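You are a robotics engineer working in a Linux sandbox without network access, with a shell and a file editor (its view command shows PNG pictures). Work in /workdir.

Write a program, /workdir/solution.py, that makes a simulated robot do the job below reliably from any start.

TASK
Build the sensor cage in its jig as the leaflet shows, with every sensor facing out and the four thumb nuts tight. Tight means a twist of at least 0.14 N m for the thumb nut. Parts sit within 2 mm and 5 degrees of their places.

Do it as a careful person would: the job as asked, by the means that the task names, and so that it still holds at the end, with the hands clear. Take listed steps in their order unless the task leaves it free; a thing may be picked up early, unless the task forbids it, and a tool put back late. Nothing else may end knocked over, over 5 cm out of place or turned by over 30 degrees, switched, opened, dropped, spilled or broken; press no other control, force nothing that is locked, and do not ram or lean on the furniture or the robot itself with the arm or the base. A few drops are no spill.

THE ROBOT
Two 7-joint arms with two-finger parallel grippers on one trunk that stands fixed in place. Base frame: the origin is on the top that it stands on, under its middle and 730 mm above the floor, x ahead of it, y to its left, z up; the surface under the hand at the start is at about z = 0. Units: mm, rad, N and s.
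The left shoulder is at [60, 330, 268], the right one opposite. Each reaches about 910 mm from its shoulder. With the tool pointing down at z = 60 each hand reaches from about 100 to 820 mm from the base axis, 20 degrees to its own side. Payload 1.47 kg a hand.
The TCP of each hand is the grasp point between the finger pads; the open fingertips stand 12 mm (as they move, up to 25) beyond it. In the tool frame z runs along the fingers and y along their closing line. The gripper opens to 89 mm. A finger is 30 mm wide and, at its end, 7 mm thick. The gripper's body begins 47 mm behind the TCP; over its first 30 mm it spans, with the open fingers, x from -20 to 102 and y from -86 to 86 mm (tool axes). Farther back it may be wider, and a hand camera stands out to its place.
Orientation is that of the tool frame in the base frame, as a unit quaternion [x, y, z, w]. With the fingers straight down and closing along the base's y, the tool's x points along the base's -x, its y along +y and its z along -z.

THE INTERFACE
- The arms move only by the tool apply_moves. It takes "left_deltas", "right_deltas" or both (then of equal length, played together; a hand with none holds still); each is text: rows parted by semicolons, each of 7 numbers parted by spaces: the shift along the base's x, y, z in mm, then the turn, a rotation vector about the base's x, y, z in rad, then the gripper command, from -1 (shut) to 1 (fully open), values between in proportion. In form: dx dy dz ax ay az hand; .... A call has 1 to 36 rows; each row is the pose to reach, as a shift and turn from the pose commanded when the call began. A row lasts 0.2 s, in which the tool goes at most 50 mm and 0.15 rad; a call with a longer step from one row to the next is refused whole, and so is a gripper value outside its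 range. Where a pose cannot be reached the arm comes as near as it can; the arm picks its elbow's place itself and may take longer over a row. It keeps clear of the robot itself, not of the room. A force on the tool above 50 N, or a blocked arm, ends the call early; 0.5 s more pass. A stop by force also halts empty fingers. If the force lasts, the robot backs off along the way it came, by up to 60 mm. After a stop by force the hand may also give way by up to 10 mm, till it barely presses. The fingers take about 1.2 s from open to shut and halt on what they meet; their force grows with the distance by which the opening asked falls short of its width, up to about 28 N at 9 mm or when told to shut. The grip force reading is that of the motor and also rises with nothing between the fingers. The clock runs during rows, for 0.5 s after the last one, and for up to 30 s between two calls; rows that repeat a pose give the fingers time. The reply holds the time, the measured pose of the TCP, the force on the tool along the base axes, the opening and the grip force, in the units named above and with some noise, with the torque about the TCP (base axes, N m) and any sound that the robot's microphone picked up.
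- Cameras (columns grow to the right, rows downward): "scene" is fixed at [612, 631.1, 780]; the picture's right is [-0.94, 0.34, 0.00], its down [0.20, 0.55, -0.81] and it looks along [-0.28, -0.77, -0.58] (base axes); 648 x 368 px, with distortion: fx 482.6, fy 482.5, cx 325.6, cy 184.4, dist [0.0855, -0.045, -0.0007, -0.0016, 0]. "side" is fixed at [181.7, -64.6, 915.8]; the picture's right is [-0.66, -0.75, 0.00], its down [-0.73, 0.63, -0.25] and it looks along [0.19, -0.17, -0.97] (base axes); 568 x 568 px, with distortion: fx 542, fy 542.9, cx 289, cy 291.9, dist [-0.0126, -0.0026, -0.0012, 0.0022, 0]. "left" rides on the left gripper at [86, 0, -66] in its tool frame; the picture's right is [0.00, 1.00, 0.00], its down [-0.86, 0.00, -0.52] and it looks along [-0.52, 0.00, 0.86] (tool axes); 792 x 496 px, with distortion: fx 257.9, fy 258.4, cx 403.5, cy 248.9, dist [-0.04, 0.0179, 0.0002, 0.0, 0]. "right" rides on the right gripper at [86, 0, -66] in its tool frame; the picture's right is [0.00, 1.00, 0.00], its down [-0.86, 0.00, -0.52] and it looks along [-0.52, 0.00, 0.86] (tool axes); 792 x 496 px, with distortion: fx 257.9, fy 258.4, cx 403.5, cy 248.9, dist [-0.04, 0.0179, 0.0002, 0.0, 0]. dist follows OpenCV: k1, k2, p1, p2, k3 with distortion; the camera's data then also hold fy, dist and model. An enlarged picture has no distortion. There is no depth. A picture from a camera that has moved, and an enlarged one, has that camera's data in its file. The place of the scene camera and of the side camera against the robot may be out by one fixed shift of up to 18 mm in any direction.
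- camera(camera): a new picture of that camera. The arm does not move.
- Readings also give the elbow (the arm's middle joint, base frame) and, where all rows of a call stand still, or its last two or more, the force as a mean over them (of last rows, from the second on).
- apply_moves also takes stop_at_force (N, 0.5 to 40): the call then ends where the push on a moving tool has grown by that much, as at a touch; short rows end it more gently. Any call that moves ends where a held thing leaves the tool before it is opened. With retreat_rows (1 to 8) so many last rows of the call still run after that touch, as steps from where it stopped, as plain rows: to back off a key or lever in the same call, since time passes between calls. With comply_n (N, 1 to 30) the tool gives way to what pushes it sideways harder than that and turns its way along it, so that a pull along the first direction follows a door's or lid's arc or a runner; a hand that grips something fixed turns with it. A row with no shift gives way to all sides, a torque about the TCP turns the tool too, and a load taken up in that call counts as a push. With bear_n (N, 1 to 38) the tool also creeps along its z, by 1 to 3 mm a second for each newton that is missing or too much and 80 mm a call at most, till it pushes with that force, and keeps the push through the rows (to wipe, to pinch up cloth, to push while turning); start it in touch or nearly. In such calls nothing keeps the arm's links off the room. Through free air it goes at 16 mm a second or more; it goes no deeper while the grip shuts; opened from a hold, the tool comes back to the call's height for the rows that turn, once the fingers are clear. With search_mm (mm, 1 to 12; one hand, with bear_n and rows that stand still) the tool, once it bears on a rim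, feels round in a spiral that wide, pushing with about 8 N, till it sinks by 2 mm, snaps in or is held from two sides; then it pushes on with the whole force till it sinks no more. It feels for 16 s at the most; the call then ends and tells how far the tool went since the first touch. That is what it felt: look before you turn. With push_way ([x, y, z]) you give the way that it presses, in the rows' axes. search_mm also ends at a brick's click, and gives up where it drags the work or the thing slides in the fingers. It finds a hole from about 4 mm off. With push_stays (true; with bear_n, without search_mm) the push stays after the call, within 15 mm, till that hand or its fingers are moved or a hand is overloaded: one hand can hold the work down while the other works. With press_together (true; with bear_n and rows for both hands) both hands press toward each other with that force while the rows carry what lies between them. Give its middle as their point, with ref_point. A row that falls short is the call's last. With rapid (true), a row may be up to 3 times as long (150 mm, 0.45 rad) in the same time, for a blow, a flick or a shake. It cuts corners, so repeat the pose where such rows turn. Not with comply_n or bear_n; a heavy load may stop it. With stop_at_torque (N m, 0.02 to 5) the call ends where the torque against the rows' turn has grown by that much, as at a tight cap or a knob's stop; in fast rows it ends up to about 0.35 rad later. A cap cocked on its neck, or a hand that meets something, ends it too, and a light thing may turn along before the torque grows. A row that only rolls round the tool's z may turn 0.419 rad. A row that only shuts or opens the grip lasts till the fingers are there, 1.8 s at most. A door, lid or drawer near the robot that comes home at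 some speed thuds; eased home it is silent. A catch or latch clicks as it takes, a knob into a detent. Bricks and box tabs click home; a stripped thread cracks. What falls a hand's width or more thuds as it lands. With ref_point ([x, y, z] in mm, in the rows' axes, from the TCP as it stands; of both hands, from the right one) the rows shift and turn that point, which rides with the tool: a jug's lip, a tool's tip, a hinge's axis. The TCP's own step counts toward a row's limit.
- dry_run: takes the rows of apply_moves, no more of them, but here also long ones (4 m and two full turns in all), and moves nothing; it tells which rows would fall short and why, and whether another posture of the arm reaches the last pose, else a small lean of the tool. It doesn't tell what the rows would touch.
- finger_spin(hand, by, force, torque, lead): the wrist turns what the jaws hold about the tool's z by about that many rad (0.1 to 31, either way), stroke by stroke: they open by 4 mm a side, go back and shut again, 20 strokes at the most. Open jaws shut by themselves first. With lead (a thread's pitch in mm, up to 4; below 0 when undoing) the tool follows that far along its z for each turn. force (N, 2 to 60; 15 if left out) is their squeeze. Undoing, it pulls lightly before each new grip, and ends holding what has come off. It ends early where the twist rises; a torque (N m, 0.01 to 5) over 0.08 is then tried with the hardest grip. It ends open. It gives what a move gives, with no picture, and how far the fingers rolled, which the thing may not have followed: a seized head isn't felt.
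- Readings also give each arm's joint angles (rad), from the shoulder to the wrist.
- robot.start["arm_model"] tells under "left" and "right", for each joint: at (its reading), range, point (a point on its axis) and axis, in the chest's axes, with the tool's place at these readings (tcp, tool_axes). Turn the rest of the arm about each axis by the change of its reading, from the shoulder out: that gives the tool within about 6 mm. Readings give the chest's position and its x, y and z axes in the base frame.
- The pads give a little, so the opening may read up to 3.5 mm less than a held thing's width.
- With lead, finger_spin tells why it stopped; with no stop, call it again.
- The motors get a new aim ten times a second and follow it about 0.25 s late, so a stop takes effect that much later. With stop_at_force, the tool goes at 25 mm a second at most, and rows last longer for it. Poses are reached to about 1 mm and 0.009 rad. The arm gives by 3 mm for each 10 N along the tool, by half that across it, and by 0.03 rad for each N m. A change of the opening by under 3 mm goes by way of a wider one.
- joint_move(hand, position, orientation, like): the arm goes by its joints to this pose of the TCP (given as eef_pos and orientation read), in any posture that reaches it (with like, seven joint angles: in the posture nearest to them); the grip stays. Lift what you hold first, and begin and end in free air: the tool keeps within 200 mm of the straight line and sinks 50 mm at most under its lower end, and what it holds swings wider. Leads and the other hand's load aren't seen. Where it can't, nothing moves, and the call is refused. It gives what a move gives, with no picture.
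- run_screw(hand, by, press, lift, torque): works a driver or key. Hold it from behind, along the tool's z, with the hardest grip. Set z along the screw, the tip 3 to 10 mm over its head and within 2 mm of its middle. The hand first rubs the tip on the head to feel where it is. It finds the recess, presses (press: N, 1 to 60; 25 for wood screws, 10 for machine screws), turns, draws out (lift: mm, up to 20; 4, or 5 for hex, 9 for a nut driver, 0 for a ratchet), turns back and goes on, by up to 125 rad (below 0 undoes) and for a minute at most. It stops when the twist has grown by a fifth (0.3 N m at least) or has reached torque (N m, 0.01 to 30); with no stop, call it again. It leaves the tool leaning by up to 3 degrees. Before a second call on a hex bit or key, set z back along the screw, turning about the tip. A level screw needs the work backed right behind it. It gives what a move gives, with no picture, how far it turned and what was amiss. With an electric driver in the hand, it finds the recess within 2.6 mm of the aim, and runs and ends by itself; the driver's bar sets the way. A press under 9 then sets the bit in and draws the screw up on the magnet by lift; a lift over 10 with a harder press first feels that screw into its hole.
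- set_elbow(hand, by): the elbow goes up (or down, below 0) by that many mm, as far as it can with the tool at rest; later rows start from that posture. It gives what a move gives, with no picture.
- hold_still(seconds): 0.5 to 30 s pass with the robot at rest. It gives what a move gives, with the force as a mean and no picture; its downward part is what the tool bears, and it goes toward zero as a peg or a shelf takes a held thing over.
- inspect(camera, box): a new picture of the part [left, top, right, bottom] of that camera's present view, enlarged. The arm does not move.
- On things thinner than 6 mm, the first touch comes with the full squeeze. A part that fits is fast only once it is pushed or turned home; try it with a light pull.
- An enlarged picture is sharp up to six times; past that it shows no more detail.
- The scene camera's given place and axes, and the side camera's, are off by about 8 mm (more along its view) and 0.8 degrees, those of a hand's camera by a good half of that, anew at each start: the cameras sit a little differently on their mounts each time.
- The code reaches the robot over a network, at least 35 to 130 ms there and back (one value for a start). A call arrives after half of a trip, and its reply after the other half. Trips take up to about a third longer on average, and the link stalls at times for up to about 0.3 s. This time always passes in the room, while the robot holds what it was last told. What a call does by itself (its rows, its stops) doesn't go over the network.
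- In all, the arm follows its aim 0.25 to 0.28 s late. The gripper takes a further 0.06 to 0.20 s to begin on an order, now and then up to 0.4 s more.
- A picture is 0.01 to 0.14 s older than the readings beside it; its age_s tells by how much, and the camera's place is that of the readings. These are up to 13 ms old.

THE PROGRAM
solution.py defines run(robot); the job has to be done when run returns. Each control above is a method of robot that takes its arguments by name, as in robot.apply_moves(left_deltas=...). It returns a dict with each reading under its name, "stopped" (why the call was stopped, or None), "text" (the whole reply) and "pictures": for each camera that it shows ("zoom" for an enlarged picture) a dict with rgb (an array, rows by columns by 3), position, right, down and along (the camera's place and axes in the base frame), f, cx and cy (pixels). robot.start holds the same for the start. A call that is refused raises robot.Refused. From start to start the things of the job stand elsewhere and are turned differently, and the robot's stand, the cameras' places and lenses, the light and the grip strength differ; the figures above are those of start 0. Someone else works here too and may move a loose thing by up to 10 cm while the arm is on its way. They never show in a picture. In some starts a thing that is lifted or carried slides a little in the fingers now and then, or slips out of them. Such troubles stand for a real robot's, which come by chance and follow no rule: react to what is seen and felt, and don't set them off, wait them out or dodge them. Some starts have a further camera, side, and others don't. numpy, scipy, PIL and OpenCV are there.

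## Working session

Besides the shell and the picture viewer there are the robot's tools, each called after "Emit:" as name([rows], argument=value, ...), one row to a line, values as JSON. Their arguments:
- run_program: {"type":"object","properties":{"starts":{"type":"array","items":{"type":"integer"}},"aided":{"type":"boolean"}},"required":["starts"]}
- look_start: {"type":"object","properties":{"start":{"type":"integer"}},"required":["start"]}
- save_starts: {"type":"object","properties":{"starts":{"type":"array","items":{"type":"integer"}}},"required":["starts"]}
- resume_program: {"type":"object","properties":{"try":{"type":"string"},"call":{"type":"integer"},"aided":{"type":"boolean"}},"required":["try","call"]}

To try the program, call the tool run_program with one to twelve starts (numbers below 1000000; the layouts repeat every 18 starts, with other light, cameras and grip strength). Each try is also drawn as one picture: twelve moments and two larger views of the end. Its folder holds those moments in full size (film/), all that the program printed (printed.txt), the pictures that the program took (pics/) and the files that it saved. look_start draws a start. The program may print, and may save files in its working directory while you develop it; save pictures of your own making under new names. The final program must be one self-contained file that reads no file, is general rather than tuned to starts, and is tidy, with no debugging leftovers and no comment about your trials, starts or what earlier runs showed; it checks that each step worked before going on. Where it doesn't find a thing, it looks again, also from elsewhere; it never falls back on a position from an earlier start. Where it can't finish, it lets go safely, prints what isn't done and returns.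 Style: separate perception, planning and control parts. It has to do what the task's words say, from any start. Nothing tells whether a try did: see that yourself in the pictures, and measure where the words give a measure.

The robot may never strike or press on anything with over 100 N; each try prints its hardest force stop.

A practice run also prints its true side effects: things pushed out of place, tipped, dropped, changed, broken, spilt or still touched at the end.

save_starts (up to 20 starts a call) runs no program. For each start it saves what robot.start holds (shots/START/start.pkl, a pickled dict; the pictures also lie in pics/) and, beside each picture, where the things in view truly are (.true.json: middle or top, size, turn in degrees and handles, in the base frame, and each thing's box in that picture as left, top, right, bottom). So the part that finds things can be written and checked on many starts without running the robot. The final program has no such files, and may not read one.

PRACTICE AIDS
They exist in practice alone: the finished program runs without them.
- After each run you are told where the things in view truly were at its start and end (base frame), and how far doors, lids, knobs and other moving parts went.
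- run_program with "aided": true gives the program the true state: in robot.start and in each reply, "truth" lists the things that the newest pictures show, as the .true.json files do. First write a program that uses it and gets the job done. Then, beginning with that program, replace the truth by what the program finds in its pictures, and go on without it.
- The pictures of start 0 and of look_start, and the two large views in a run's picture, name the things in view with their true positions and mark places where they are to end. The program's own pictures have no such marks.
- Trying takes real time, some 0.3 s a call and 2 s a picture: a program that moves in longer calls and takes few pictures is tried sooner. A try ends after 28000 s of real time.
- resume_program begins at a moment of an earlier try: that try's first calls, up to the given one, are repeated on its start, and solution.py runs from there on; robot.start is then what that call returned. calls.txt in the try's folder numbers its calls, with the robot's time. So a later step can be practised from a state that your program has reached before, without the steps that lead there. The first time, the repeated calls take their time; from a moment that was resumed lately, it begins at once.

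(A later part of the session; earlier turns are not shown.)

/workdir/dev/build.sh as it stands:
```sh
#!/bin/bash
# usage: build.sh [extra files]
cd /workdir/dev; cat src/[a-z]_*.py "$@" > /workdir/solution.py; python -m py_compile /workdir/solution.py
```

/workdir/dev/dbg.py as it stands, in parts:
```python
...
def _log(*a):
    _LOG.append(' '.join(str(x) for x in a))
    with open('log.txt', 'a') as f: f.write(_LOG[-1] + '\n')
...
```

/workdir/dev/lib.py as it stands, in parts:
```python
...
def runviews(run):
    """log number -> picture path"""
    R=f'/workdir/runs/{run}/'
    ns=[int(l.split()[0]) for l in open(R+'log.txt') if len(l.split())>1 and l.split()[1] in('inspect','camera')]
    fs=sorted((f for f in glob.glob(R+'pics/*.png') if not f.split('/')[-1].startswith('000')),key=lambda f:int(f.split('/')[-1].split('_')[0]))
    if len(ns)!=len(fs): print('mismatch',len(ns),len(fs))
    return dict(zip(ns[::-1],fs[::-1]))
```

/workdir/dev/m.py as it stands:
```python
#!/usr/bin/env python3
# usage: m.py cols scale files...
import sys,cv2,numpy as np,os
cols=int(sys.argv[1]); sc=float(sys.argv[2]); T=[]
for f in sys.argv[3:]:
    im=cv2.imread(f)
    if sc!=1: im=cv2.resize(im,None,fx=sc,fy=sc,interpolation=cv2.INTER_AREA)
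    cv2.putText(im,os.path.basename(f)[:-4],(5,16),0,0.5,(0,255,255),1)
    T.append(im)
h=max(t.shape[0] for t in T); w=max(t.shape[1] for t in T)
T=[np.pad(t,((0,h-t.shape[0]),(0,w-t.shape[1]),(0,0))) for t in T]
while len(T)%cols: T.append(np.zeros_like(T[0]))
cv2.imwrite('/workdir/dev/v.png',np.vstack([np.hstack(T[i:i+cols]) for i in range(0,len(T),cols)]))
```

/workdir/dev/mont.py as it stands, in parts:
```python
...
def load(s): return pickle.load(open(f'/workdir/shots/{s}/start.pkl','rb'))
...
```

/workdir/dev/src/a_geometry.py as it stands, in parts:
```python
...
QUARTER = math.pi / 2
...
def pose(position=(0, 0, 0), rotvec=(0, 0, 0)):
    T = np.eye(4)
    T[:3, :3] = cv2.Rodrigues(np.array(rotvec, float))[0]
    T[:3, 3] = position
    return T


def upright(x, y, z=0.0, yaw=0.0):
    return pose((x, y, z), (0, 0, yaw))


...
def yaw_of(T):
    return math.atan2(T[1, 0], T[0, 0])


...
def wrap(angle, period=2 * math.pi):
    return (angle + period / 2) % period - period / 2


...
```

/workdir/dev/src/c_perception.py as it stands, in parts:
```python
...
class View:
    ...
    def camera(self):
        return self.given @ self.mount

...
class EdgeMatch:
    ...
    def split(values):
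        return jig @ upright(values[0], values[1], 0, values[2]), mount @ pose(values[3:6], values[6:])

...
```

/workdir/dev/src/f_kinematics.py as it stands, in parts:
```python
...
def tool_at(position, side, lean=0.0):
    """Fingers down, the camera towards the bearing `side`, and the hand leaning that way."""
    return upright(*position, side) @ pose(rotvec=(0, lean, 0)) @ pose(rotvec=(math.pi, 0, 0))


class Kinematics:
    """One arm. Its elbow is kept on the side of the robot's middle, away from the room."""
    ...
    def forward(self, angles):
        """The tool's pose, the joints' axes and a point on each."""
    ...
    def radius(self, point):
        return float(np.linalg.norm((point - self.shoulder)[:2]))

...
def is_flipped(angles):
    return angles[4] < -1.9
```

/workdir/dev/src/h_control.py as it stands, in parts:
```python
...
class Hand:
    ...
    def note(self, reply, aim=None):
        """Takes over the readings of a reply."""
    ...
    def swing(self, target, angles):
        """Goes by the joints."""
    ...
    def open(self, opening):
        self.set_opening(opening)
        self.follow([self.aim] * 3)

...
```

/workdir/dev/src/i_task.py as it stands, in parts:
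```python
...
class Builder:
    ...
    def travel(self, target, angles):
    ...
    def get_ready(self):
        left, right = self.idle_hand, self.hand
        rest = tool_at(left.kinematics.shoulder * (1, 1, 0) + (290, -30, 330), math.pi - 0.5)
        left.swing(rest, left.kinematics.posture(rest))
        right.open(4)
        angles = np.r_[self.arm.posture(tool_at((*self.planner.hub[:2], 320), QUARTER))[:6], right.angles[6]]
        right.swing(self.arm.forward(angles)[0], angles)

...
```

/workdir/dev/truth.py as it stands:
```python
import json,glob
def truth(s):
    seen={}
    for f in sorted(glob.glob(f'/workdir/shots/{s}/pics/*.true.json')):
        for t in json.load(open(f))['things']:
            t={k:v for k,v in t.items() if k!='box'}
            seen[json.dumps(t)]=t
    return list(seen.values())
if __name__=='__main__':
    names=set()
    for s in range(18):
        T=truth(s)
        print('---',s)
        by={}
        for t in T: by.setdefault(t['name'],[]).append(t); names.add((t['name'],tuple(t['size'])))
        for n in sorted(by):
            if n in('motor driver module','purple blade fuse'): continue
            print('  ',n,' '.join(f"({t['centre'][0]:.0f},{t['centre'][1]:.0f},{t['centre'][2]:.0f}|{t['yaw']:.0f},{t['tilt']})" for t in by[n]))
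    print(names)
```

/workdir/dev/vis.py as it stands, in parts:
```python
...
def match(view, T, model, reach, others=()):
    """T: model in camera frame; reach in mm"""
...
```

```bash
cd /workdir && for s in 100 101 102 103 104 105 106 107 108 109 110 111; do grep -B1 REFUSED runs/013_start$s/log.txt | grep -v '^--$' | sed -E 's/ +/ /g; s/\[ /[/g; s/F \[.*el /el /' | cut -c1-330 | sed "s/^/$s /" ; done | head -50
```

```text
100 290 500s joint pick>travel [309.6 -349.5 230.7] el -263 [-1. -0.33 0.73 2.28 -2.89 -1.12 0.47] 
100 -- joint_move REFUSED pick>travel it found no way there; nothing moved [189.62 -313.15 168. ] [-0.47 -0.67 0.35 2.77 -2.89 -1.02 0.46]
100 320 544s joint pick>travel [309. -349.3 230.4] el -256 [-1.03 -0.34 0.74 2.29 -2.88 -1.13 1.17] 
100 -- joint_move REFUSED pick>travel it found no way there; nothing moved [188.29 -315.27 168. ] [-0.53 -0.69 0.35 2.78 -2.87 -1.03 1.18]
101 155 274s joint place>travel [558.4 -297. 379.1] el -262 [-0.44 -0.51 0.49 2.45 -1.03 0.27 1.3 ] 
101 -- joint_move REFUSED place>travel it found no way there; nothing moved [545.2 -197.13 347.36] [-0.55 -0.46 0.57 2.4 -1.66 -0.2 1.21]
101 468 833s joint find>examine>travel [306.4 -290. 230.8] el -261 [-0.77 -0.34 0.73 2.29 -2.89 -1.12 0.72] 
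101 -- joint_move REFUSED find>examine>travel it found no way there; nothing moved [97.93 -448.13 168. ] [-2.32 -0.87 0.55 2.82 -2.69 -1.15 0.72]
101 494 874s joint find>examine>travel [307.2 -289.3 230. ] el -261 [-0.78 -0.34 0.74 2.29 -2.88 -1.12 0.71] 
101 -- joint_move REFUSED find>examine>travel it found no way there; nothing moved [97.93 -448.13 168. ] [-2.32 -0.87 0.55 2.82 -2.69 -1.15 0.72]
102 98 161s joint place>travel [559.2 -323.3 379.6] el -261 [-0.49 -0.52 0.48 2.45 -1.03 0.26 1.64] 
102 -- joint_move REFUSED place>travel it found no way there; nothing moved [551.51 -222.07 347.19] [-0.6 -0.45 0.57 2.4 -1.66 -0.2 1.53]
102 129 209s joint place>travel [559.2 -323.3 379. ] el -263 [-0.48 -0.51 0.48 2.45 -1.04 0.27 0.63] 
102 -- joint_move REFUSED place>travel it found no way there; nothing moved [551.5 -222.09 347.18] [-0.6 -0.45 0.57 2.4 -1.66 -0.2 0.75]
102 259 433s joint place>travel [559.9 -322.9 378.8] el -261 [-0.47 -0.51 0.47 2.45 -1.06 0.27 -0.85] 
102 -- joint_move REFUSED place>travel it found no way there; nothing moved [551.51 -222.12 347.19] [-0.6 -0.45 0.57 2.4 -1.66 -0.2 -0.16]
102 404 678s joint pick>travel [309. -302.4 230.2] el -259 [-0.85 -0.34 0.75 2.29 -2.88 -1.12 2.08] 
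102 -- joint_move REFUSED pick>travel it found no way there; nothing moved [133.22 -220.76 168. ] [-0.05 -0.85 0.55 2.81 -2.69 -1.13 2.09]
102 434 725s joint pick>travel [309. -302.3 230.1] el -259 [-0.86 -0.35 0.76 2.29 -2.88 -1.13 2.08] 
102 -- joint_move REFUSED pick>travel it found no way there; nothing moved [133.32 -220.42 168. ] [-0.05 -0.84 0.55 2.81 -2.69 -1.12 2.1 ]
103 98 170s joint place>travel [549.9 -413.1 386.1] el -275 [-0.48 -0.49 0.29 2.46 -1.14 0.26 1.84] 
103 -- joint_move REFUSED place>travel it found no way there; nothing moved [555.41 -319.63 351.92] [-0.68 -0.44 0.45 2.4 -1.73 -0.21 2. ]
103 129 222s joint place>travel [549.8 -412.1 386.3] el -268 [-0.5 -0.5 0.31 2.46 -1.15 0.25 1.75] 
103 -- joint_move REFUSED place>travel it found no way there; nothing moved [555.41 -319.63 351.92] [-0.68 -0.44 0.45 2.4 -1.73 -0.21 1.93]
103 185 314s joint place>travel [549.4 -413.1 386.3] el -274 [-0.48 -0.49 0.29 2.46 -1.17 0.25 -1.45] 
103 -- joint_move REFUSED place>travel it found no way there; nothing moved [555.42 -319.6 351.92] [-0.68 -0.44 0.45 2.4 -1.73 -0.21 -1.24]
103 224 378s joint place>travel [549.5 -413.5 387.1] el -270 [-0.51 -0.5 0.32 2.46 -1.13 0.25 1.63] 
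103 -- joint_move REFUSED place>travel it found no way there; nothing moved [555.41 -319.63 351.92] [-0.68 -0.44 0.45 2.4 -1.73 -0.21 1.87]
104 378 inspect find>examine
104 -- joint_move REFUSED find>examine>travel it found no way there; nothing moved [175.97 -140.47 168. ] [-0.15 -1.53 0.9 2.81 0.91 1.73 2.38]
108 346 604s joint find>examine>travel [299. -259.2 229.8] el -267 [-0.66 -0.34 0.75 2.29 -2.89 -1.12 0.23] 
108 -- joint_move REFUSED find>examine>travel it found no way there; nothing moved [208.18 -240.9 168. ] [-0.14 -0.82 0.35 2.82 -2.74 -0.9 0.23]
108 376 650s joint find>examine>travel [299.9 -259. 229.9] el -264 [-0.67 -0.34 0.75 2.28 -2.89 -1.12 0.23] 
108 -- joint_move REFUSED find>examine>travel it found no way there; nothing moved [208.18 -240.9 168. ] [-0.14 -0.82 0.35 2.82 -2.74 -0.9 0.23]
109 251 426s joint place>travel [450.5 2. 345.3] el -292 [-0.11 -0.39 0.56 2.35 -1.72 -0.21 -0.45] 
109 -- joint_move REFUSED place>travel it found no way there; nothing moved [513.41 -73.82 374.55] [0. -0.42 0.48 2.39 -1.06 0.23 -1.27]
110 241 406s joint find>examine>travel [271.3 -196.9 230.4] el -269 [-0.42 -0.35 0.77 2.29 -2.87 -1.13 2.49] 
110 -- joint_move REFUSED find>examine>travel it found no way there; nothing moved [177.6 -395.34 168. ] [-1.97 -0.59 0.75 2.73 -2.62 -1.22 2.51]
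110 267 447s joint find>examine>travel [271.9 -196.6 230. ] el -270 [-0.43 -0.35 0.77 2.29 -2.87 -1.13 2.48] 
110 -- joint_move REFUSED find>examine>travel it found no way there; nothing moved [177.6 -395.34 168. ] [-1.97 -0.59 0.75 2.73 -2.62 -1.22 2.51]
111  SENSOR -0.005
111 -- joint_move REFUSED find>examine>travel it found no way there; nothing moved [342.37 210.14 168. ] [0.45 0.71 0.9 1.48 -0.58 1.23 -2.42]
111  SENSOR -0.005
111 -- joint_move REFUSED find>examine>travel it found no way there; nothing moved [342.37 210.14 168. ] [0.45 0.71 0.9 1.48 -0.58 1.23 1.07]
```

```bash
cd /workdir && cat > dev/t12.py <<'E'
from lib import *
import re
st=pickle.load(open('/workdir/shots/0/start.pkl','rb')); K=Kinematics(st,'right')
rows=[]
for f in sorted(glob.glob('/workdir/runs/01*/log.txt')):
    for l in open(f):
        if ' joint ' in l or 'REFUSED' in l:
            br=re.findall(r'\[([^\]]*)\]',l); v=[np.array(b.split(),float) for b in br if re.match(r'^[-\d. e]+$',b)]
            a=[x for x in v if len(x)==7]
            if not a: continue
            a=a[0]; p=v[0]
            r=K.radius(p)
            if a[3]>2.62 or 'blocked' in l:
                T=K.forward(a)[0]; reach=p-K.shoulder
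                cam=math.degrees(wrap(yaw_of(T)-math.atan2(reach[1],reach[0])))
                rows.append((is_flipped(a),round(r),int(p[2]),int(cam),a,'REF' if 'REFUSED' in l else 'BLK' if 'blocked' in l else 'ok',f.split('/')[3][4:],p[:2].astype(int)))
seen=set()
for r in sorted(rows,key=lambda r:(r[0],r[1])):
    k=(r[0],r[1]//4,r[3]//25,r[5])
    if k in seen: continue
    seen.add(k)
    if r[1]<185 or r[5]!='ok': print(*r)
E
cd dev && python t12.py; grep -B2 -A1 "blocked" ../runs/013_start10[67]/log.txt | cut -c1-330 | sed -E 's/ +/ /g' | head -20
```

```text
False 176 171 5 [-0.12 -0.76  0.03  2.8  -0.    1.4  -0.09] ok start103 [ 235 -349]
False 178 168 30 [-0.3  -0.92 -0.58  2.8  -0.46  1.52  0.06] ok start102 [ 143 -487]
False 179 168 71 [-0.61 -0.81 -0.3   2.82 -0.29  1.42 -0.84] ok start102 [ 144 -487]
False 182 167 -108 [-0.33 -1.16  0.24  2.99  0.23  1.31  1.68] ok start101 [ 241 -343]
False 222 168 171 [-0.15 -1.53  0.9   2.81  0.91  1.73  2.38] REF start104 [ 175 -140]
True 124 168 88 [-2.32 -0.87  0.55  2.82 -2.69 -1.15  0.72] REF start101 [  97 -448]
True 129 168 83 [-0.53 -0.69  0.35  2.78 -2.87 -1.03  1.18] REF start100 [ 188 -315]
True 131 168 127 [-0.47 -0.67  0.35  2.77 -2.89 -1.02  0.46] REF start100 [ 189 -313]
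True 132 168 11 [-0.05 -0.85  0.55  2.81 -2.69 -1.13  2.09] REF start102 [ 133 -220]
True 135 168 -27 [-1.97 -0.59  0.75  2.73 -2.62 -1.22  2.51] REF start110 [ 177 -395]
True 172 167 -124 [-0.11 -0.82  0.34  2.82 -2.75 -0.89 -1.55] ok start108 [ 207 -240]
True 173 168 130 [-0.14 -0.82  0.35  2.82 -2.74 -0.9   0.23] REF start108 [ 208 -240]
True 177 188 -70 [-1.44 -0.46  0.33  2.61 -2.8  -1.06 -2.52] BLK start107 [ 194 -445]
True 201 193 6 [-0.98 -0.32  0.55  2.46 -2.84 -1.1   2.54] BLK start106 [ 259 -355]
../runs/013_start106/log.txt-172 320s joint find>examine>travel [349.9 -39.2 258.2] F [0.1 0.1 0.1] T [-0.01 -0.02 0.01] w 16.1 0.0 el -285 [-0.23 -0.37 0.65 2.32 -2.29 -0.67 1.48] 
../runs/013_start106/log.txt-173 322s joint find>examine>travel [ 269.1 -193.1 230.3] F [-0.5 -0.6 -0.1] T [ 0.02 0.02 -0.04] w 16.1 0.1 el -267 [-0.41 -0.35 0.78 2.29 -2.87 -1.13 2.52] 
../runs/013_start106/log.txt:174 324s joint find>examine>travel [ 259.4 -355.4 193.6] F [-0.4 0.4 -0.9] T [-0.04 -0.02 0.05] w 16.1 0.1 el -271 [-0.98 -0.32 0.55 2.46 -2.84 -1.1 2.54] stopped (right hand): the arm was blocked (hand on something outside); the commanded pose is now the measured one 
../runs/013_start106/log.txt: TROUBLE find>examine>travel the arm was stopped (right hand): the arm was blocked (hand on something outside); the commanded pose is now the measured one
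../runs/013_start106/log.txt-175 325s apply [ 259.6 -355.7 193.6] F [0. 0.01 0.01] T [ 0.01 -0.01 0.01] w 37.8 0.1 el -273 
--
../runs/013_start106/log.txt-199 366s joint find>examine>travel [349.6 -39.4 257.7] F [-0.8 0. 0.3] T [ 0.03 -0.03 0.02] w 37.8 0.2 el -282 [-0.27 -0.38 0.67 2.33 -2.25 -0.68 1.48] 
../runs/013_start106/log.txt-200 368s joint find>examine>travel [ 269.1 -192.6 229.5] F [ 0. -0.5 -0.8] T [-0.01 0.01 -0.01] w 37.8 0.1 el -267 [-0.41 -0.35 0.78 2.29 -2.87 -1.13 2.52] 
../runs/013_start106/log.txt:201 370s joint find>examine>travel [ 260.5 -342.7 193.4] F [-0.6 0.6 -0.1] T [ 0. 0.01 -0.01] w 37.8 0.1 el -269 [-0.95 -0.34 0.56 2.48 -2.82 -1.1 2.55] stopped (right hand): the arm was blocked; the commanded pose is now the measured one 
../runs/013_start106/log.txt: TROUBLE find>examine>travel the arm was stopped (right hand): the arm was blocked; the commanded pose is now the measured one
../runs/013_start106/log.txt-202 372s apply [ 260.7 -342.7 193.5] F [0.23 0.1 0.13] T [-0.02 0. 0.01] w 37.8 0.0 el -269 
--
../runs/013_start106/log.txt- PLAN 2.26 [ 152.18 -137.84 28.3 ] yaw -22.5 up [-0.48 0.28] [-0.12 -1.68 0.9 2.82 0.95 1.87 0.53] [ 0.1 -0.31 0.3 2.6 0.12 0.84 0.71] seat 3
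../runs/013_start106/log.txt-251 481s joint pick>travel [ 151.3 -136.9 167.8] F [ 1. -0.4 0.3] T [-0.01 -0.02 -0.02] w 29.3 0.0 el -267 [-0.08 -1.63 0.89 2.83 0.93 1.81 0.57] 
../runs/013_start106/log.txt:252 483s apply pick [ 153.6 -138.2 168.4] F [ 0.9 -0.2 0.1] T [-0.01 0. -0.01] w 29.3 0.1 el -391 stopped in row 1 (right hand): the arm was blocked (forearm on something outside); the commanded pose is now the measured one 
../runs/013_start106/log.txt-253 inspect pick
../runs/013_start106/log.txt- FIT 40 nut pick [253] [ 152.46 -137.95 0.68] yaw 0.0 up [-0.47 0.25] moved [ 0.04 0.02 -0.12] [0.03 0.01 0. ] sup 0.89
../runs/013_start106/log.txt- FIT 41 nut pick [248, 250, 253] [ 152.47 -137.96 0.84] yaw 0.0 up [-0.58 0.2 ] moved [0.06 0.02 0.03] [ 0.08 -0.09 -0. ] sup 0.84
../runs/013_start106/log.txt:254 484s apply pick [ 156.9 -138.6 169.3] F [ 0.5 -0.9 1. ] T [0.01 0.05 0. ] w 29.3 0.1 el -391 stopped in row 1 (right hand): the arm was blocked (forearm on something outside); the commanded pose is now the measured one 
../runs/013_start106/log.txt:255 486s apply pick {'stop_at_force': 6} [ 159.3 -139.1 170.1] F [-1.3 -0.4 -0.3] T [-0.01 -0.03 0.01] w 29.3 0.2 el -377 stopped in row 1 (right hand): the arm was blocked (forearm on something outside); the commanded pose is now the measured one 
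```

```bash
cd /workdir && ls runs/013_start106/film; grep -n "camera" runs/013_start106/log.txt | head -30 | tr '\n' ';'; python - <<'E'
import sys; sys.path.insert(0,'dev')
from lib import *
v=runviews('013_start106'); print({k:x.split('/')[-1] for k,x in v.items() if 170<k<210})
E
grep -h "place\b.*z\|finger_spin" runs/01[02]_start13/log.txt | head -3; tail -5 runs/012_start13/log.txt | cut -c1-250
```

```text
00_0s.png
01_25s.png
02_53s.png
03_85s.png
04_115s.png
05_155s.png
06_198s.png
07_249s.png
08_312s.png
09_372s.png
10_487s.png
11_540s.png
5:5 camera find_jig>look_round;7:7 camera find_jig>look_round;9:9 camera find_jig>look_round;11:11 camera find_jig>look_round;13:13 camera find_jig>look_round;15:15 camera find_jig>look_round;17:17 camera find_jig>look_round;19:19 camera find_jig>look_round;21:21 camera find_jig>look_round;41:37 camera ;43:39 camera look_round;45:41 camera look_round;47:43 camera look_round;49:45 camera look_round;51:47 camera look_round;53:49 camera look_round;61:55 camera ;63:57 camera look_round;65:59 camera look_round;67:61 camera look_round;69:63 camera look_round;71:65 camera look_round;73:67 camera look_round;219:176 camera ;227:184 camera look_round;229:186 camera look_round;231:188 camera look_round;233:190 camera look_round;235:192 camera look_round;237:194 camera look_round;{203: '235_scene.png', 194: '225_right.png', 192: '223_right.png', 190: '220_right.png', 188: '218_right.png', 186: '216_right.png', 184: '214_right.png', 176: '206_scene.png'}
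  File "solution.py", line 1425, in call
    if _N[0] > _LIMIT: raise RuntimeError('limit')
                       ^^^^^^^^^^^^^^^^^^^^^^^^^^^
RuntimeError: limit
```

```bash
cd /workdir && python dev/m.py 2 1 runs/013_start106/pics/206_scene.png runs/013_start106/film/09_372s.png
```

```text
(no output)
```

View /workdir/dev/v.png

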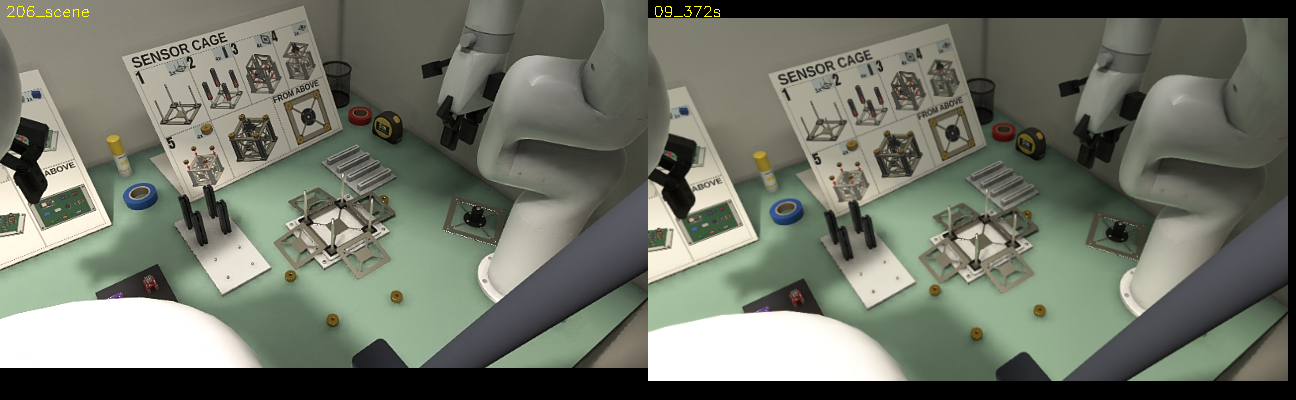

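```bash
cd /workdir && cat > dev/x4.py <<'E'

def _go(b, angles, T=None):
    try:
        T = b.arm.forward(np.array(angles))[0] if T is None else T
        b.hand.swing(T, angles); return True
    except (Trouble, b.robot.Refused) as e:
        return False
def _x(robot):
    b = Builder(robot); b.get_ready()
    L = b.idle_hand
    lid = robot.start['truth'] if 'truth' in robot.start else None
    # left camera looks level towards -y
    T = tool_at((420, 200, 330), -QUARTER, -0.0) @ pose(rotvec=(0, 1.9, 0))
    T = upright(450, 250, 420, QUARTER) @ pose(rotvec=(0, 0.95, 0)) @ pose(rotvec=(math.pi, 0, 0))
    r = robot.joint_move(hand='left', position=list(T[:3, 3]), orientation=list(Rotation.from_matrix(T[:3, :3]).as_quat()))
    robot.camera(camera='left')
    b.planner.middle = np.array([336, -150, 0.])
    goal = np.array([-0.41, -0.35, 0.78, 2.29, -2.87, -1.13, 2.52])
    b.travel(b.arm.forward(goal)[0], goal)
    robot.camera(camera='left')
    for j1 in (-0.7, -0.85, -0.98, -1.1):
        _go(b, [j1, -0.32, 0.55, 2.46, -2.84, -1.1, 2.54])
    robot.camera(camera='left'); robot.inspect(camera='left', box=[270, 100, 560, 300]); robot.camera(camera='scene')
_run = _x
E
dev/build.sh dbg.py x4.py
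```

```text
(no output)
```

Emit:
run_program(starts=[106])

```text
start 106: the program ran to its end; ended at 27 s after 20 calls; force stops 0; side effects: none; picture: runs/014_start106/film.png
truly, at the start (base frame, mm): corner post middle [448.0, 78.0, 46.0], turned -88.0 degrees; sensor panel middle [400.0, -299.0, 41.0], turned -86.0 degrees; corner post middle [449.0, 30.0, 46.0], turned -88.0 degrees; sensor panel middle [436.0, -297.0, 41.0], turned -86.0 degrees; corner post middle [500.0, 80.0, 46.0], turned -88.0 degrees; sensor panel middle [471.0, -294.0, 41.0], turned -86.0 degrees; corner post middle [501.0, 32.0, 46.0], turned -88.0 degrees; sensor panel middle [507.0, -292.0, 41.0], turned -86.0 degrees; slip ring panel middle [200.0, -390.0, 17.0], turned -58.0 degrees; thumb nut middle [289.0, -14.0, 6.0], turned 152.0 degrees; thumb nut middle [343.0, -275.0, 6.0], turned -180.0 degrees; thumb nut middle [177.0, -24.0, 6.0], turned 149.0 degrees; thumb nut middle [151.0, -138.0, 6.0], turned 122.0 degrees; tape measure middle [516.0, -435.0, 33.0], turned -170.0 degrees; panel rack middle [457.0, -295.0, 10.0], turned -86.0 degrees; motor driver module middle [407.0, 188.0, 21.0], turned 0.0 degrees
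truly, at the end (base frame, mm): corner post middle [448.0, 78.0, 46.0], turned -88.0 degrees; sensor panel middle [400.0, -299.0, 41.0], turned -86.0 degrees; corner post middle [449.0, 30.0, 46.0], turned -88.0 degrees; sensor panel middle [436.0, -297.0, 41.0], turned -86.0 degrees; corner post middle [500.0, 80.0, 46.0], turned -88.0 degrees; sensor panel middle [471.0, -294.0, 41.0], turned -86.0 degrees; corner post middle [501.0, 32.0, 46.0], turned -88.0 degrees; sensor panel middle [507.0, -292.0, 41.0], turned -86.0 degrees; slip ring panel middle [200.0, -390.0, 17.0], turned -58.0 degrees; thumb nut middle [289.0, -14.0, 6.0], turned 152.0 degrees; thumb nut middle [343.0, -275.0, 6.0], turned -180.0 degrees; thumb nut middle [177.0, -24.0, 6.0], turned 149.0 degrees; thumb nut middle [151.0, -138.0, 6.0], turned 122.0 degrees; panel rack middle [457.0, -295.0, 10.0], turned -86.0 degrees; cage base middle [336.0, -150.0, 52.0], turned -90.0 degrees; tape measure middle [516.0, -435.0, 33.0], turned -170.0 degrees
real 27 s; cpu 2 troubles 1
```

```bash
cd /workdir && W=260 dev/lg 014_start106 12 30; ls runs/014_start106/pics/*.png | tr '\n' ' '; python dev/m.py 2 1 $(ls runs/014_start106/pics/*left.png | tail -1) $(ls runs/014_start106/pics/*zoom.png | tail -1)
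```

```text
12 23s joint travel [266.8 -193.2 227.7] F [0.1 0.7 0.4] T [0.03 -0.01 0.01] w 3.5 0.2 el -269 [-0.42 -0.35 0.79 2.29 -2.86 -1.13 2.51] 
14 24s joint [259.9 -299.9 195.] F [-1.1 0.4 0.7] T [0.01 -0.02 -0.02] w 3.5 0.0 el -275 [-0.72 -0.33 0.56 2.46 -2.83 -1.1 2.53] 
15 25s joint [262.1 -329.8 194.9] F [0.6 -0.6 0.3] T [0.02 0. 0.02] w 3.5 0.1 el -272 [-0.85 -0.32 0.55 2.46 -2.84 -1.1 2.54] 
16 26s joint [260.5 -354.7 194.6] F [0.4 0.2 -0.2] T [-0.01 0. 0.01] w 3.5 0.1 el -273 [-0.98 -0.32 0.55 2.46 -2.84 -1.1 2.54] 
17 27s joint [259.6 -356.2 194.1] F [0.4 -0.3 -0.2] T [-0.01 -0.01 0.] w 3.5 0.0 el -273 [-0.98 -0.32 0.56 2.46 -2.85 -1.1 2.55] stopped (right hand): the arm was blocked (hand on something outside)
 TROUBLE the arm was stopped (right hand): the arm was blocked (hand on something outside)
runs/014_start106/pics/000_left.png runs/014_start106/pics/000_right.png runs/014_start106/pics/000_scene.png runs/014_start106/pics/000_side.png runs/014_start106/pics/007_left.png runs/014_start106/pics/016_left.png runs/014_start106/pics/022_left.png runs/014_start106/pics/023_zoom.png runs/014_start106/pics/024_scene.png 
```

View /workdir/dev/v.png

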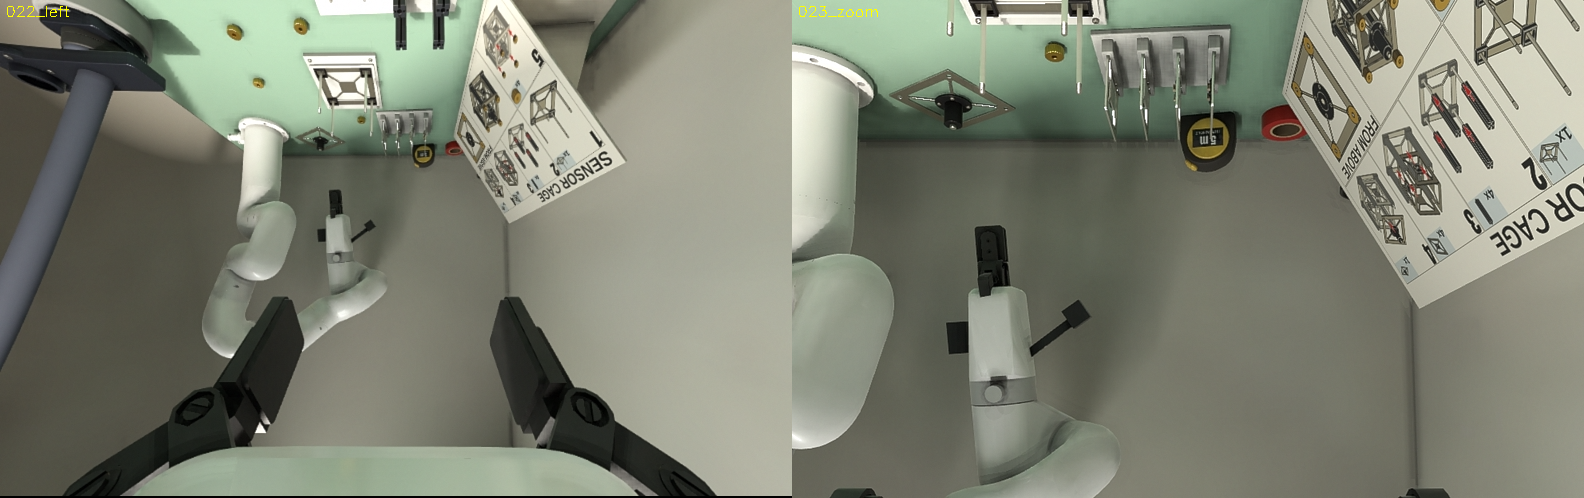

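```bash
cd /workdir/dev && cat > t13.py <<'E'
from lib import *
st=pickle.load(open('/workdir/shots/0/start.pkl','rb')); K=Kinematics(st,'right')
for a in ([-0.98,-0.32,0.56,2.46,-2.85,-1.1,2.55],[-0.95,-0.34,0.56,2.48,-2.82,-1.1,2.55],[-1.44,-0.46,0.33,2.61,-2.8,-1.06,-2.52]):
    T,ax,pt=K.forward(np.array(a)); print(T[:3,3],'wrist',pt[5],'ax6',ax[5],'p7',pt[6],'elbow',pt[3],'ax4',ax[3],'tool y',T[:3,1])
T,ax,pt=K.forward(np.zeros(7)); print(T,ax,pt,sep='\n')
E
python t13.py; grep -h "blocked" ../runs/013_start107/log.txt | cut -c1-260 | head -3
```

```text
[ 259.14 -356.24  193.96] wrist [ 338.82 -432.37  427.51] ax6 [-0.57 -0.82 -0.07] p7 [ 269.81 -376.6   341.99] elbow [  55.34 -272.97  560.08] ax4 [ 0.42  0.89 -0.17] tool y [-0.02 -0.99 -0.13]
[ 258.08 -342.95  192.81] wrist [ 337.   -421.32  425.88] ax6 [-0.56 -0.82 -0.09] p7 [ 268.01 -365.1   340.63] elbow [  50.23 -268.39  559.02] ax4 [ 0.4   0.9  -0.18] tool y [-0.01 -0.99 -0.15]
[ 193.59 -444.73  187.47] wrist [ 184.41 -547.53  424.19] ax6 [-0.96 -0.23 -0.14] p7 [ 176.74 -462.58  335.25] elbow [  65.72 -242.93  552.56] ax4 [ 0.9   0.41 -0.14] tool y [-0.93  0.37 -0.06]
[[  -1.     -0.      0.    -40.98]
 [   0.     -1.     -0.   -330.03]
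 [   0.     -0.      1.   1150.3 ]
 [   0.      0.      0.      1.  ]]
[[ 0.  0.  1.]
 [ 0.  1.  0.]
 [ 0. -0.  1.]
 [ 0.  1.  0.]
 [ 0. -0.  1.]
 [ 0.  1.  0.]
 [ 0. -0.  1.]]
[[  60.   -330.    267.9 ]
 [  60.   -330.    267.9 ]
 [  60.07 -330.05  560.97]
 [ 112.54 -329.97  560.96]
 [  35.01 -329.98  903.51]
 [  35.01 -329.98  903.51]
 [ -41.   -330.03 1000.5 ]]
310 532s joint find>examine>travel  [ 194.1 -445.7  188.7] F [-0.7  0.   0. ] T [ 0.   -0.02 -0.02] w 16.1 0.1 el -239 [-1.44 -0.46  0.33  2.61 -2.8  -1.06 -2.52] stopped (right hand): the arm was blocked; the commanded pose is now the measured one 
   TROUBLE find>examine>travel the arm was stopped (right hand): the arm was blocked; the commanded pose is now the measured one
```

```bash
cd /workdir && cat > dev/x4.py <<'E'

def _x(robot):
    b = Builder(robot); b.get_ready(); h = b.hand
    home = h.pose.copy(), h.angles.copy()
    for p in ((192, -306, 130), (192, -394, 130)):
        for side in np.radians([0, 60, 120, 180, 240, 300]):
            T = tool_at(p, side)
            r = robot._r.dry_run(**h.rows([T]))
            _log('DRY', p, round(math.degrees(side)), r['text'][:600].replace('\n', ' | '))
            try:
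                r = robot.joint_move(hand='right', position=list(T[:3, 3]), orientation=list(Rotation.from_matrix(T[:3, :3]).as_quat()))
                _log('   elbow', r['right_elbow'])
                robot.camera(camera='scene')
                h.note(r); h.swing(*home)
            except (robot.Refused, Trouble): pass
_run = _x
E
dev/build.sh dbg.py x4.py
```

```text
(no output)
```

Emit:
run_program(starts=[13])

```text
start 13: the program ran to its end; ended at 92 s after 47 calls; force stops 0; side effects: none; picture: runs/015_start13/film.png
truly, at the start (base frame, mm): corner post middle [220.0, -169.0, 46.0], turned -71.0 degrees; sensor panel middle [332.0, -472.0, 41.0], turned -96.0 degrees; corner post middle [235.0, -214.0, 46.0], turned -71.0 degrees; sensor panel middle [368.0, -476.0, 41.0], turned -96.0 degrees; corner post middle [269.0, -152.0, 46.0], turned -71.0 degrees; sensor panel middle [404.0, -480.0, 41.0], turned -96.0 degrees; corner post middle [284.0, -198.0, 46.0], turned -71.0 degrees; sensor panel middle [440.0, -484.0, 41.0], turned -96.0 degrees; slip ring panel middle [6.0, -526.0, 17.0], turned -130.0 degrees; thumb nut middle [366.0, -350.0, 6.0], turned -20.0 degrees; thumb nut middle [31.0, -238.0, 6.0], turned -100.0 degrees; thumb nut middle [427.0, -224.0, 6.0], turned 168.0 degrees; thumb nut middle [362.0, -188.0, 6.0], turned -126.0 degrees; panel rack middle [389.0, -478.0, 10.0], turned -96.0 degrees; tape measure middle [416.0, -635.0, 33.0], turned -170.0 degrees; cage leaflet middle [593.0, -338.0, 133.0], turned -91.0 degrees
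truly, at the end (base frame, mm): corner post middle [220.0, -169.0, 46.0], turned -71.0 degrees; sensor panel middle [332.0, -472.0, 41.0], turned -96.0 degrees; corner post middle [235.0, -214.0, 46.0], turned -71.0 degrees; sensor panel middle [368.0, -476.0, 41.0], turned -96.0 degrees; corner post middle [269.0, -152.0, 46.0], turned -71.0 degrees; sensor panel middle [404.0, -480.0, 41.0], turned -96.0 degrees; corner post middle [284.0, -198.0, 46.0], turned -71.0 degrees; sensor panel middle [440.0, -484.0, 41.0], turned -96.0 degrees; slip ring panel middle [6.0, -526.0, 17.0], turned -130.0 degrees; thumb nut middle [366.0, -350.0, 6.0], turned -20.0 degrees; thumb nut middle [31.0, -238.0, 6.0], turned -100.0 degrees; thumb nut middle [427.0, -224.0, 6.0], turned 168.0 degrees; thumb nut middle [362.0, -188.0, 6.0], turned -126.0 degrees; red blade fuse middle [268.0, 378.0, 19.0], turned 0.0 degrees; radio controller middle [323.0, 405.0, 17.0], turned -90.0 degrees; plug-in relay middle [268.0, 432.0, 22.0], turned 0.0 degrees
real 80 s; cpu 1 troubles 0
```

```bash
cd /workdir && sed -E 's/ +/ /g; s/F \[.*el /el /' runs/015_start13/log.txt | cut -c1-520 | grep -v camera | head -60
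```

```text
1 6s joint get_ready [ 417.7 -476.1 250.2] el -249 [-1.15 -0.38 0.67 2.27 0.26 1.19 2.53] 
2 9s apply get_ready [ 417.7 -476.1 250.1] el -249 
3 11s joint get_ready [ 341.8 -228.6 319.8] el -302 [-0.09 -0.66 0.31 2.32 0.19 1.45 2.52] 
DRY (192, -306, 130) 0 every row is in reach
4 17s joint [ 191.4 -306. 130.2] el -542 [ 1.48 -0.92 -0.74 2.9 2.49 -1.1 -1.84] 
 elbow [76.9, -542.5, 478.7]
6 22s joint [ 341.6 -228.6 320.1] el -292 [-0.13 -0.67 0.34 2.32 0.2 1.46 2.51] 
DRY (192, -306, 130) 60 right hand would fall short: row 1 (row 1: the arm would meet the robot's body; short by 122.0 mm and 1.379 rad; another posture of the arm reaches the last pose)
7 26s joint [ 191.8 -306. 130.1] el -553 [ 0.76 -1.69 -0.61 3.15 -0.61 1.69 -0.28] 
 elbow [-136.5, -553.1, 275.9]
9 30s joint [ 342.7 -228.7 319.9] el -296 [-0.11 -0.66 0.33 2.32 0.2 1.45 2.51] 
DRY (192, -306, 130) 120 right hand would fall short: row 1 (row 1: the arm would meet the robot's body; short by 109.0 mm and 0.785 rad; another posture of the arm reaches the last pose)
10 34s joint [ 191.7 -306.4 129.3] el -502 [ 1.24 -0.76 -0.64 2.87 2.62 -0.98 2.1 ] 
 elbow [34.6, -502.9, 510.5]
12 38s joint [ 341.1 -228.4 319.7] el -297 [-0.1 -0.67 0.32 2.33 0.2 1.45 2.51] 
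DRY (192, -306, 130) 180 right hand would fall short: row 1 (row 1: the arm would meet the robot's body; short by 82.0 mm and 0.244 rad; no clear posture reaches the last pose from here; it does with the tool turned by [0.0, 0.524, 0.0] rad about the base axes)
-- joint_move REFUSED it found no way there; nothing moved [ 192. -306. 130.] 0
DRY (192, -306, 130) 240 every row is in reach
13 42s joint [ 192. -306. 129.8] el -491 [ 1.2 -0.73 -0.62 2.86 2.65 -0.96 -0.04] 
 elbow [28.3, -491.9, 512.9]
15 45s joint [ 342.1 -228.6 319.9] el -300 [-0.11 -0.67 0.33 2.33 0.2 1.45 2.51] 
DRY (192, -306, 130) 300 every row is in reach
16 50s joint [ 191.4 -305.8 129.4] el -482 [ 1.15 -0.7 -0.59 2.86 2.68 -0.94 -1.15] 
 elbow [23.6, -482.5, 516.2]
18 55s joint [ 342.1 -228.7 319.7] el -297 [-0.11 -0.67 0.33 2.33 0.2 1.45 2.51] 
DRY (192, -394, 130) 0 every row is in reach
19 59s joint [ 191.7 -394.1 129.9] el -391 [ 0.11 -1.57 -0.62 3.13 -0.62 1.58 0.1 ] 
 elbow [-225.2, -391.5, 308.7]
21 62s joint [ 341.8 -228.6 319.6] el -296 [-0.12 -0.66 0.33 2.32 0.2 1.46 2.51] 
DRY (192, -394, 130) 60 right hand would fall short: row 1 (row 1: the arm would meet the robot's body; short by 118.0 mm and 1.152 rad; another posture of the arm reaches the last pose)
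22 67s joint [ 192.5 -394. 130. ] el -437 [ 0.25 -1.67 -0.73 3.11 -0.73 1.69 -0.81] 
 elbow [-218.5, -437.4, 278.4]
24 72s joint [ 341.8 -228.2 319.9] el -299 [-0.11 -0.66 0.33 2.32 0.2 1.46 2.51] 
DRY (192, -394, 130) 120 right hand would fall short: row 1 (row 1: the arm would meet the robot's body; short by 113.0 mm and 0.698 rad; another posture of the arm reaches the last pose)
25 77s joint [ 192.4 -393.7 130.4] el -434 [ 0.25 -1.67 -0.72 3.11 -0.72 1.69 -1.86] 
 elbow [-220.0, -434.3, 280.1]
27 83s joint [ 341.5 -228.3 319.5] el -297 [-0.11 -0.66 0.33 2.32 0.2 1.46 2.51] 
DRY (192, -394, 130) 180 right hand would fall short: row 1 (row 1: the arm would meet the robot's body; short by 27.0 mm and 0.07 rad; no clear posture reaches the last pose from here; it does with the tool turned by [0.0, 0.262, 0.0] rad about the base axes)
-- joint_move REFUSED it found no way there; nothing moved [ 192. -394. 130.] 0
DRY (192, -394, 130) 240 every row is in reach
28 85s joint [ 191.9 -394. 129.7] el -394 [ 0.12 -1.58 -0.63 3.13 -0.63 1.59 2.21] 
 elbow [-231.0, -394.2, 309.6]
30 87s joint [ 341.9 -228.1 319.8] el -296 [-0.11 -0.66 0.33 2.32 0.2 1.46 2.52] 
DRY (192, -394, 130) 300 every row is in reach
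31 90s joint [ 192. -393.5 129.7] el -426 [ 0.22 -1.65 -0.71 3.12 -0.7 1.67 1.25] 
 elbow [-219.7, -426.4, 283.8]
33 92s joint [ 341.9 -228.3 320. ] el -294 [-0.11 -0.66 0.33 2.32 0.19 1.46 2.52] 
```

```bash
cd /workdir && cat > dev/t12.py <<'E'
from lib import *
import re
st=pickle.load(open('/workdir/shots/0/start.pkl','rb')); K=Kinematics(st,'right')
rows=[]
for f in sorted(glob.glob('/workdir/runs/013*/log.txt')):
    last=None
    for l in open(f):
        m=re.search(r' el (-?\d+)',l)
        if not m: continue
        el=int(m.group(1)); v=[np.array(b.split(),float) for b in re.findall(r'\[([^\]]*)\]',l) if re.match(r'^[-\d. e]+$',b)]
        if ' joint ' in l:
            a=[x for x in v if len(x)==7][0]
            if last and len(last[3])>2: rows.append(last)
            last=[a,v[0],el,[]]
        elif last and ' apply ' in l: last[3].append((el,int(v[0][2])))
seen=set()
for a,p,el,seq in sorted(rows,key=lambda r:r[0][1]):
    if is_flipped(a): continue
    k=(round(a[1]/.15),round(a[2]/.3))
    if k in seen: continue
    seen.add(k); print(a[:6],p.astype(int),el,'->',seq[0],min(seq,key=lambda s:s[1]),seq[-1])
E
cd dev && python t12.py
```

```text
[-0.08 -1.63  0.89  2.83  0.93  1.81] [ 151 -136  167] -267 -> (-391, 168) (-391, 168) (-377, 170)
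[-0.16 -1.51  0.9   2.81  0.92  1.72] [ 177 -141  167] -245 -> (-377, 169) (-351, 28) (-395, 89)
[ 0.06 -1.34  0.89  2.8   0.86  1.56] [ 159 -116  167] -302 -> (-375, 87) (-347, 33) (-401, 113)
[-0.35 -1.26  0.59  2.88  0.56  1.49] [ 242 -255  188] -214 -> (-213, 176) (-324, 80) (-314, 167)
[-0.2  -1.25  0.88  2.79  0.83  1.49] [ 222 -149  167] -235 -> (-239, 137) (-292, 78) (-306, 188)
[-0.05 -1.12  0.58  2.91  0.54  1.32] [ 235 -213  168] -290 -> (-291, 136) (-330, 79) (-333, 189)
[ 0.01 -1.05  0.89  2.74  0.77  1.33] [ 204 -104  167] -291 -> (-290, 136) (-273, 78) (-295, 188)
[-0.23 -0.96  0.29  2.85  0.26  1.24] [ 280 -306  188] -269 -> (-266, 176) (-279, 81) (-268, 167)
[ 0.26 -0.95  0.58  2.88  0.93  1.37] [140 -85 167] -353 -> (-341, 63) (-313, 34) (-387, 167)
[-0.09 -0.93  0.    2.85  0.    1.22] [ 280 -349  194] -310 -> (-312, 173) (-316, 91) (-308, 169)
[-0.3  -0.92 -0.58  2.8  -0.46  1.52] [ 143 -487  168] -294 -> (-284, 86) (-298, 38) (-292, 171)
[-0.11 -0.82  0.57  2.73  0.45  1.18] [ 292 -194  188] -280 -> (-279, 177) (-280, 80) (-286, 167)
[ 0.17 -0.82  0.89  2.66  0.66  1.16] [190 -57 168] -322 -> (-286, 65) (-261, 28) (-325, 168)
[-0.14 -0.79 -0.29  2.81 -0.36  1.4 ] [ 208 -448  167] -320 -> (-315, 86) (-322, 38) (-316, 175)
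[-0.16 -0.78  0.01  2.86  0.01  1.01] [ 311 -366  168] -300 -> (-306, 128) (-313, 84) (-305, 196)
[-0.23 -0.72  0.3   2.72  0.22  1.13] [ 329 -301  196] -282 -> (-283, 175) (-287, 92) (-281, 167)
[-0.56 -0.67  0.3   2.69  0.21  1.1 ] [ 335 -394  195] -243 -> (-242, 175) (-269, 91) (-245, 166)
[ 0.14 -0.67  0.6   2.71  0.42  1.05] [ 270 -128  168] -319 -> (-316, 136) (-303, 78) (-325, 188)
[-0.14 -0.67  0.01  2.81  0.01  0.96] [ 333 -366  167] -310 -> (-312, 128) (-322, 83) (-315, 195)
[ 0.23 -0.66  0.9   2.59  0.57  1.09] [181 -27 167] -322 -> (-284, 65) (-264, 27) (-324, 167)
[-0.07 -0.52  0.    2.7   0.01  0.95] [ 361 -347  168] -325 -> (-329, 65) (-331, 28) (-323, 170)
[ 0.16 -0.52  0.58  2.63  0.33  0.98] [ 290 -107  167] -317 -> (-311, 132) (-307, 118) (-314, 169)
[-0.3  -0.5   0.32  2.67  0.19  0.92] [ 379 -321  168] -284 -> (-293, 127) (-306, 83) (-289, 195)
[ 0.27 -0.37  0.29  2.58  0.13  0.92] [ 348 -144  168] -330 -> (-308, 64) (-300, 28) (-329, 168)
[-0.45 -0.37  0.01  2.6   0.    0.9 ] [ 367 -475  167] -304 -> (-315, 129) (-334, 83) (-301, 196)
[ 0.58 -0.35  0.59  2.52  0.24  0.93] [195   3 167] -335 -> (-287, 64) (-266, 27) (-338, 167)
[ 0.61 -0.22  0.    2.39  0.    0.97] [ 380 -106  189] -336 -> (-332, 177) (-300, 81) (-333, 167)
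[ 0.29 -0.22  0.31  2.39  0.09  0.97] [ 380 -105  187] -318 -> (-317, 176) (-299, 79) (-315, 166)
[ 0.04 -0.08 -0.28  2.31 -0.02  0.9 ] [ 472 -432  168] -342 -> (-343, 128) (-343, 84) (-343, 197)
[ 0.29 -0.07  0.06  2.3   0.01  0.91] [ 461 -183  168] -315 -> (-314, 137) (-303, 79) (-320, 190)
[-0.2  -0.07 -0.28  2.3  -0.    0.87] [ 444 -532  168] -348 -> (-356, 130) (-363, 84) (-348, 197)
[ 0.57  0.01  0.17  2.21 -0.    0.92] [394 -25 167] -292 -> (-282, 137) (-267, 79) (-296, 188)
[ 0.09  0.08 -0.56  2.14  0.06  0.92] [ 484 -535  167] -351 -> (-346, 128) (-346, 84) (-350, 196)
[ 0.55  0.08 -0.    2.13 -0.    0.93] [463 -83 167] -294 -> (-282, 135) (-265, 78) (-297, 189)
[ 0.02  0.1  -0.2   2.11  0.02  0.91] [ 536 -412  168] -337 -> (-334, 128) (-335, 84) (-336, 197)
[ 0.75  0.13  0.31  2.08 -0.05  0.94] [302  93 168] -259 -> (-222, 64) (-207, 29) (-261, 167)
[0.75 0.23 0.01 1.94 0.   0.98] [435  29 168] -248 -> (-239, 137) (-223, 77) (-253, 188)
[ 0.55  0.35  0.31  1.78 -0.12  1.03] [437  77 167] -239 -> (-234, 135) (-217, 78) (-245, 187)
[ 0.49  0.38  0.28  1.73 -0.11  1.05] [478  50 168] -241 -> (-225, 65) (-212, 27) (-242, 168)
```

```bash
cd /workdir && grep -h -B2 "slipped" runs/01*/log.txt | grep -v "FIT\|inspect" | sed -E 's/ +/ /g' | cut -c1-330 | head -16; grep -h -B3 "no longer there" runs/013*/log.txt | grep "FIT" | sed -E 's/ +/ /g' | cut -c1-200; grep -l "no longer there" runs/013*/log.txt
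```

```text
299 507s apply pick [ 426.6 -224.4 49.2] F [ 0.8 -0.3 -0.6] T [ 0. -0.01 0.04] w 19.8 22.8 el -317 
300 509s apply pick [ 427.8 -222.9 167.6] F [0.3 0.8 0.5] T [ 0. 0.01 -0.02] w 0.0 16.4 el -313 stopped in row 5 (right hand): the held thing left the tool; the commanded pose is now the measured one 
 TROUBLE pick it slipped out of the fingers
--
307 531s joint place>travel [ 380.3 -195.3 167.6] F [ 0. -0.6 -0.2] T [-0.02 0.01 -0.05] w 0.1 17.7 el -320 [ 0.1 -0.35 0.29 2.56 0.13 0.92 0.69] heard: thud
 TROUBLE place>travel it slipped out of the fingers
--
168 284s apply pick [ 503.6 -404.4 103.7] F [ 0. 0. -0.7] T [ 0.01 -0.01 -0.03] w 1.6 23.8 el -341 
169 286s apply pick [ 503.3 -404.6 197.6] F [-0.4 0. -0.7] T [-0.01 0.01 0.01] w 0.0 16.5 el -337 
 TROUBLE pick it slipped out of the fingers
--
321 552s apply pick [ 217.7 -149.8 47.9] F [-0.7 0. 0.4] T [0.02 0.01 0.03] w 20.1 27.6 el -326 
322 554s apply pick [ 219.1 -149.7 168.5] F [-0.6 -0.8 -0.1] T [-0.01 0.01 0.01] w 0.0 20.9 el -364 heard: thud
 TROUBLE pick it slipped out of the fingers
 FIT 30 panel pick [138] [ 487.02 -339.45 5.09] yaw 93.9 up [-1.39 0.33] moved [-0. 0.08 -0. ] [-0.07 0. -0.05] sup 0.23
 FIT 97 nut pick [394] [ 614.51 -234.87 9.88] yaw 0.0 up [ 0.12 -0.32] moved [-0.11 -0.15 0.02] [ 0.02 -0.01 -0. ] sup 0.13
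 FIT 30 panel pick [138] [ 375.44 -375.19 5.59] yaw 78.6 up [-0.55 0.21] moved [-0. -0.03 -0. ] [ 0.05 0. -0.11] sup 0.31
 FIT 74 nut pick [344] [443.98 -28.83 -0.13] yaw 0.0 up [ 0. -0.45] moved [ 0. -0. -0.] [ 0. -0. 0.] sup 0.00
runs/013_start104/log.txt
runs/013_start105/log.txt
runs/013_start109/log.txt
runs/013_start110/log.txt
```

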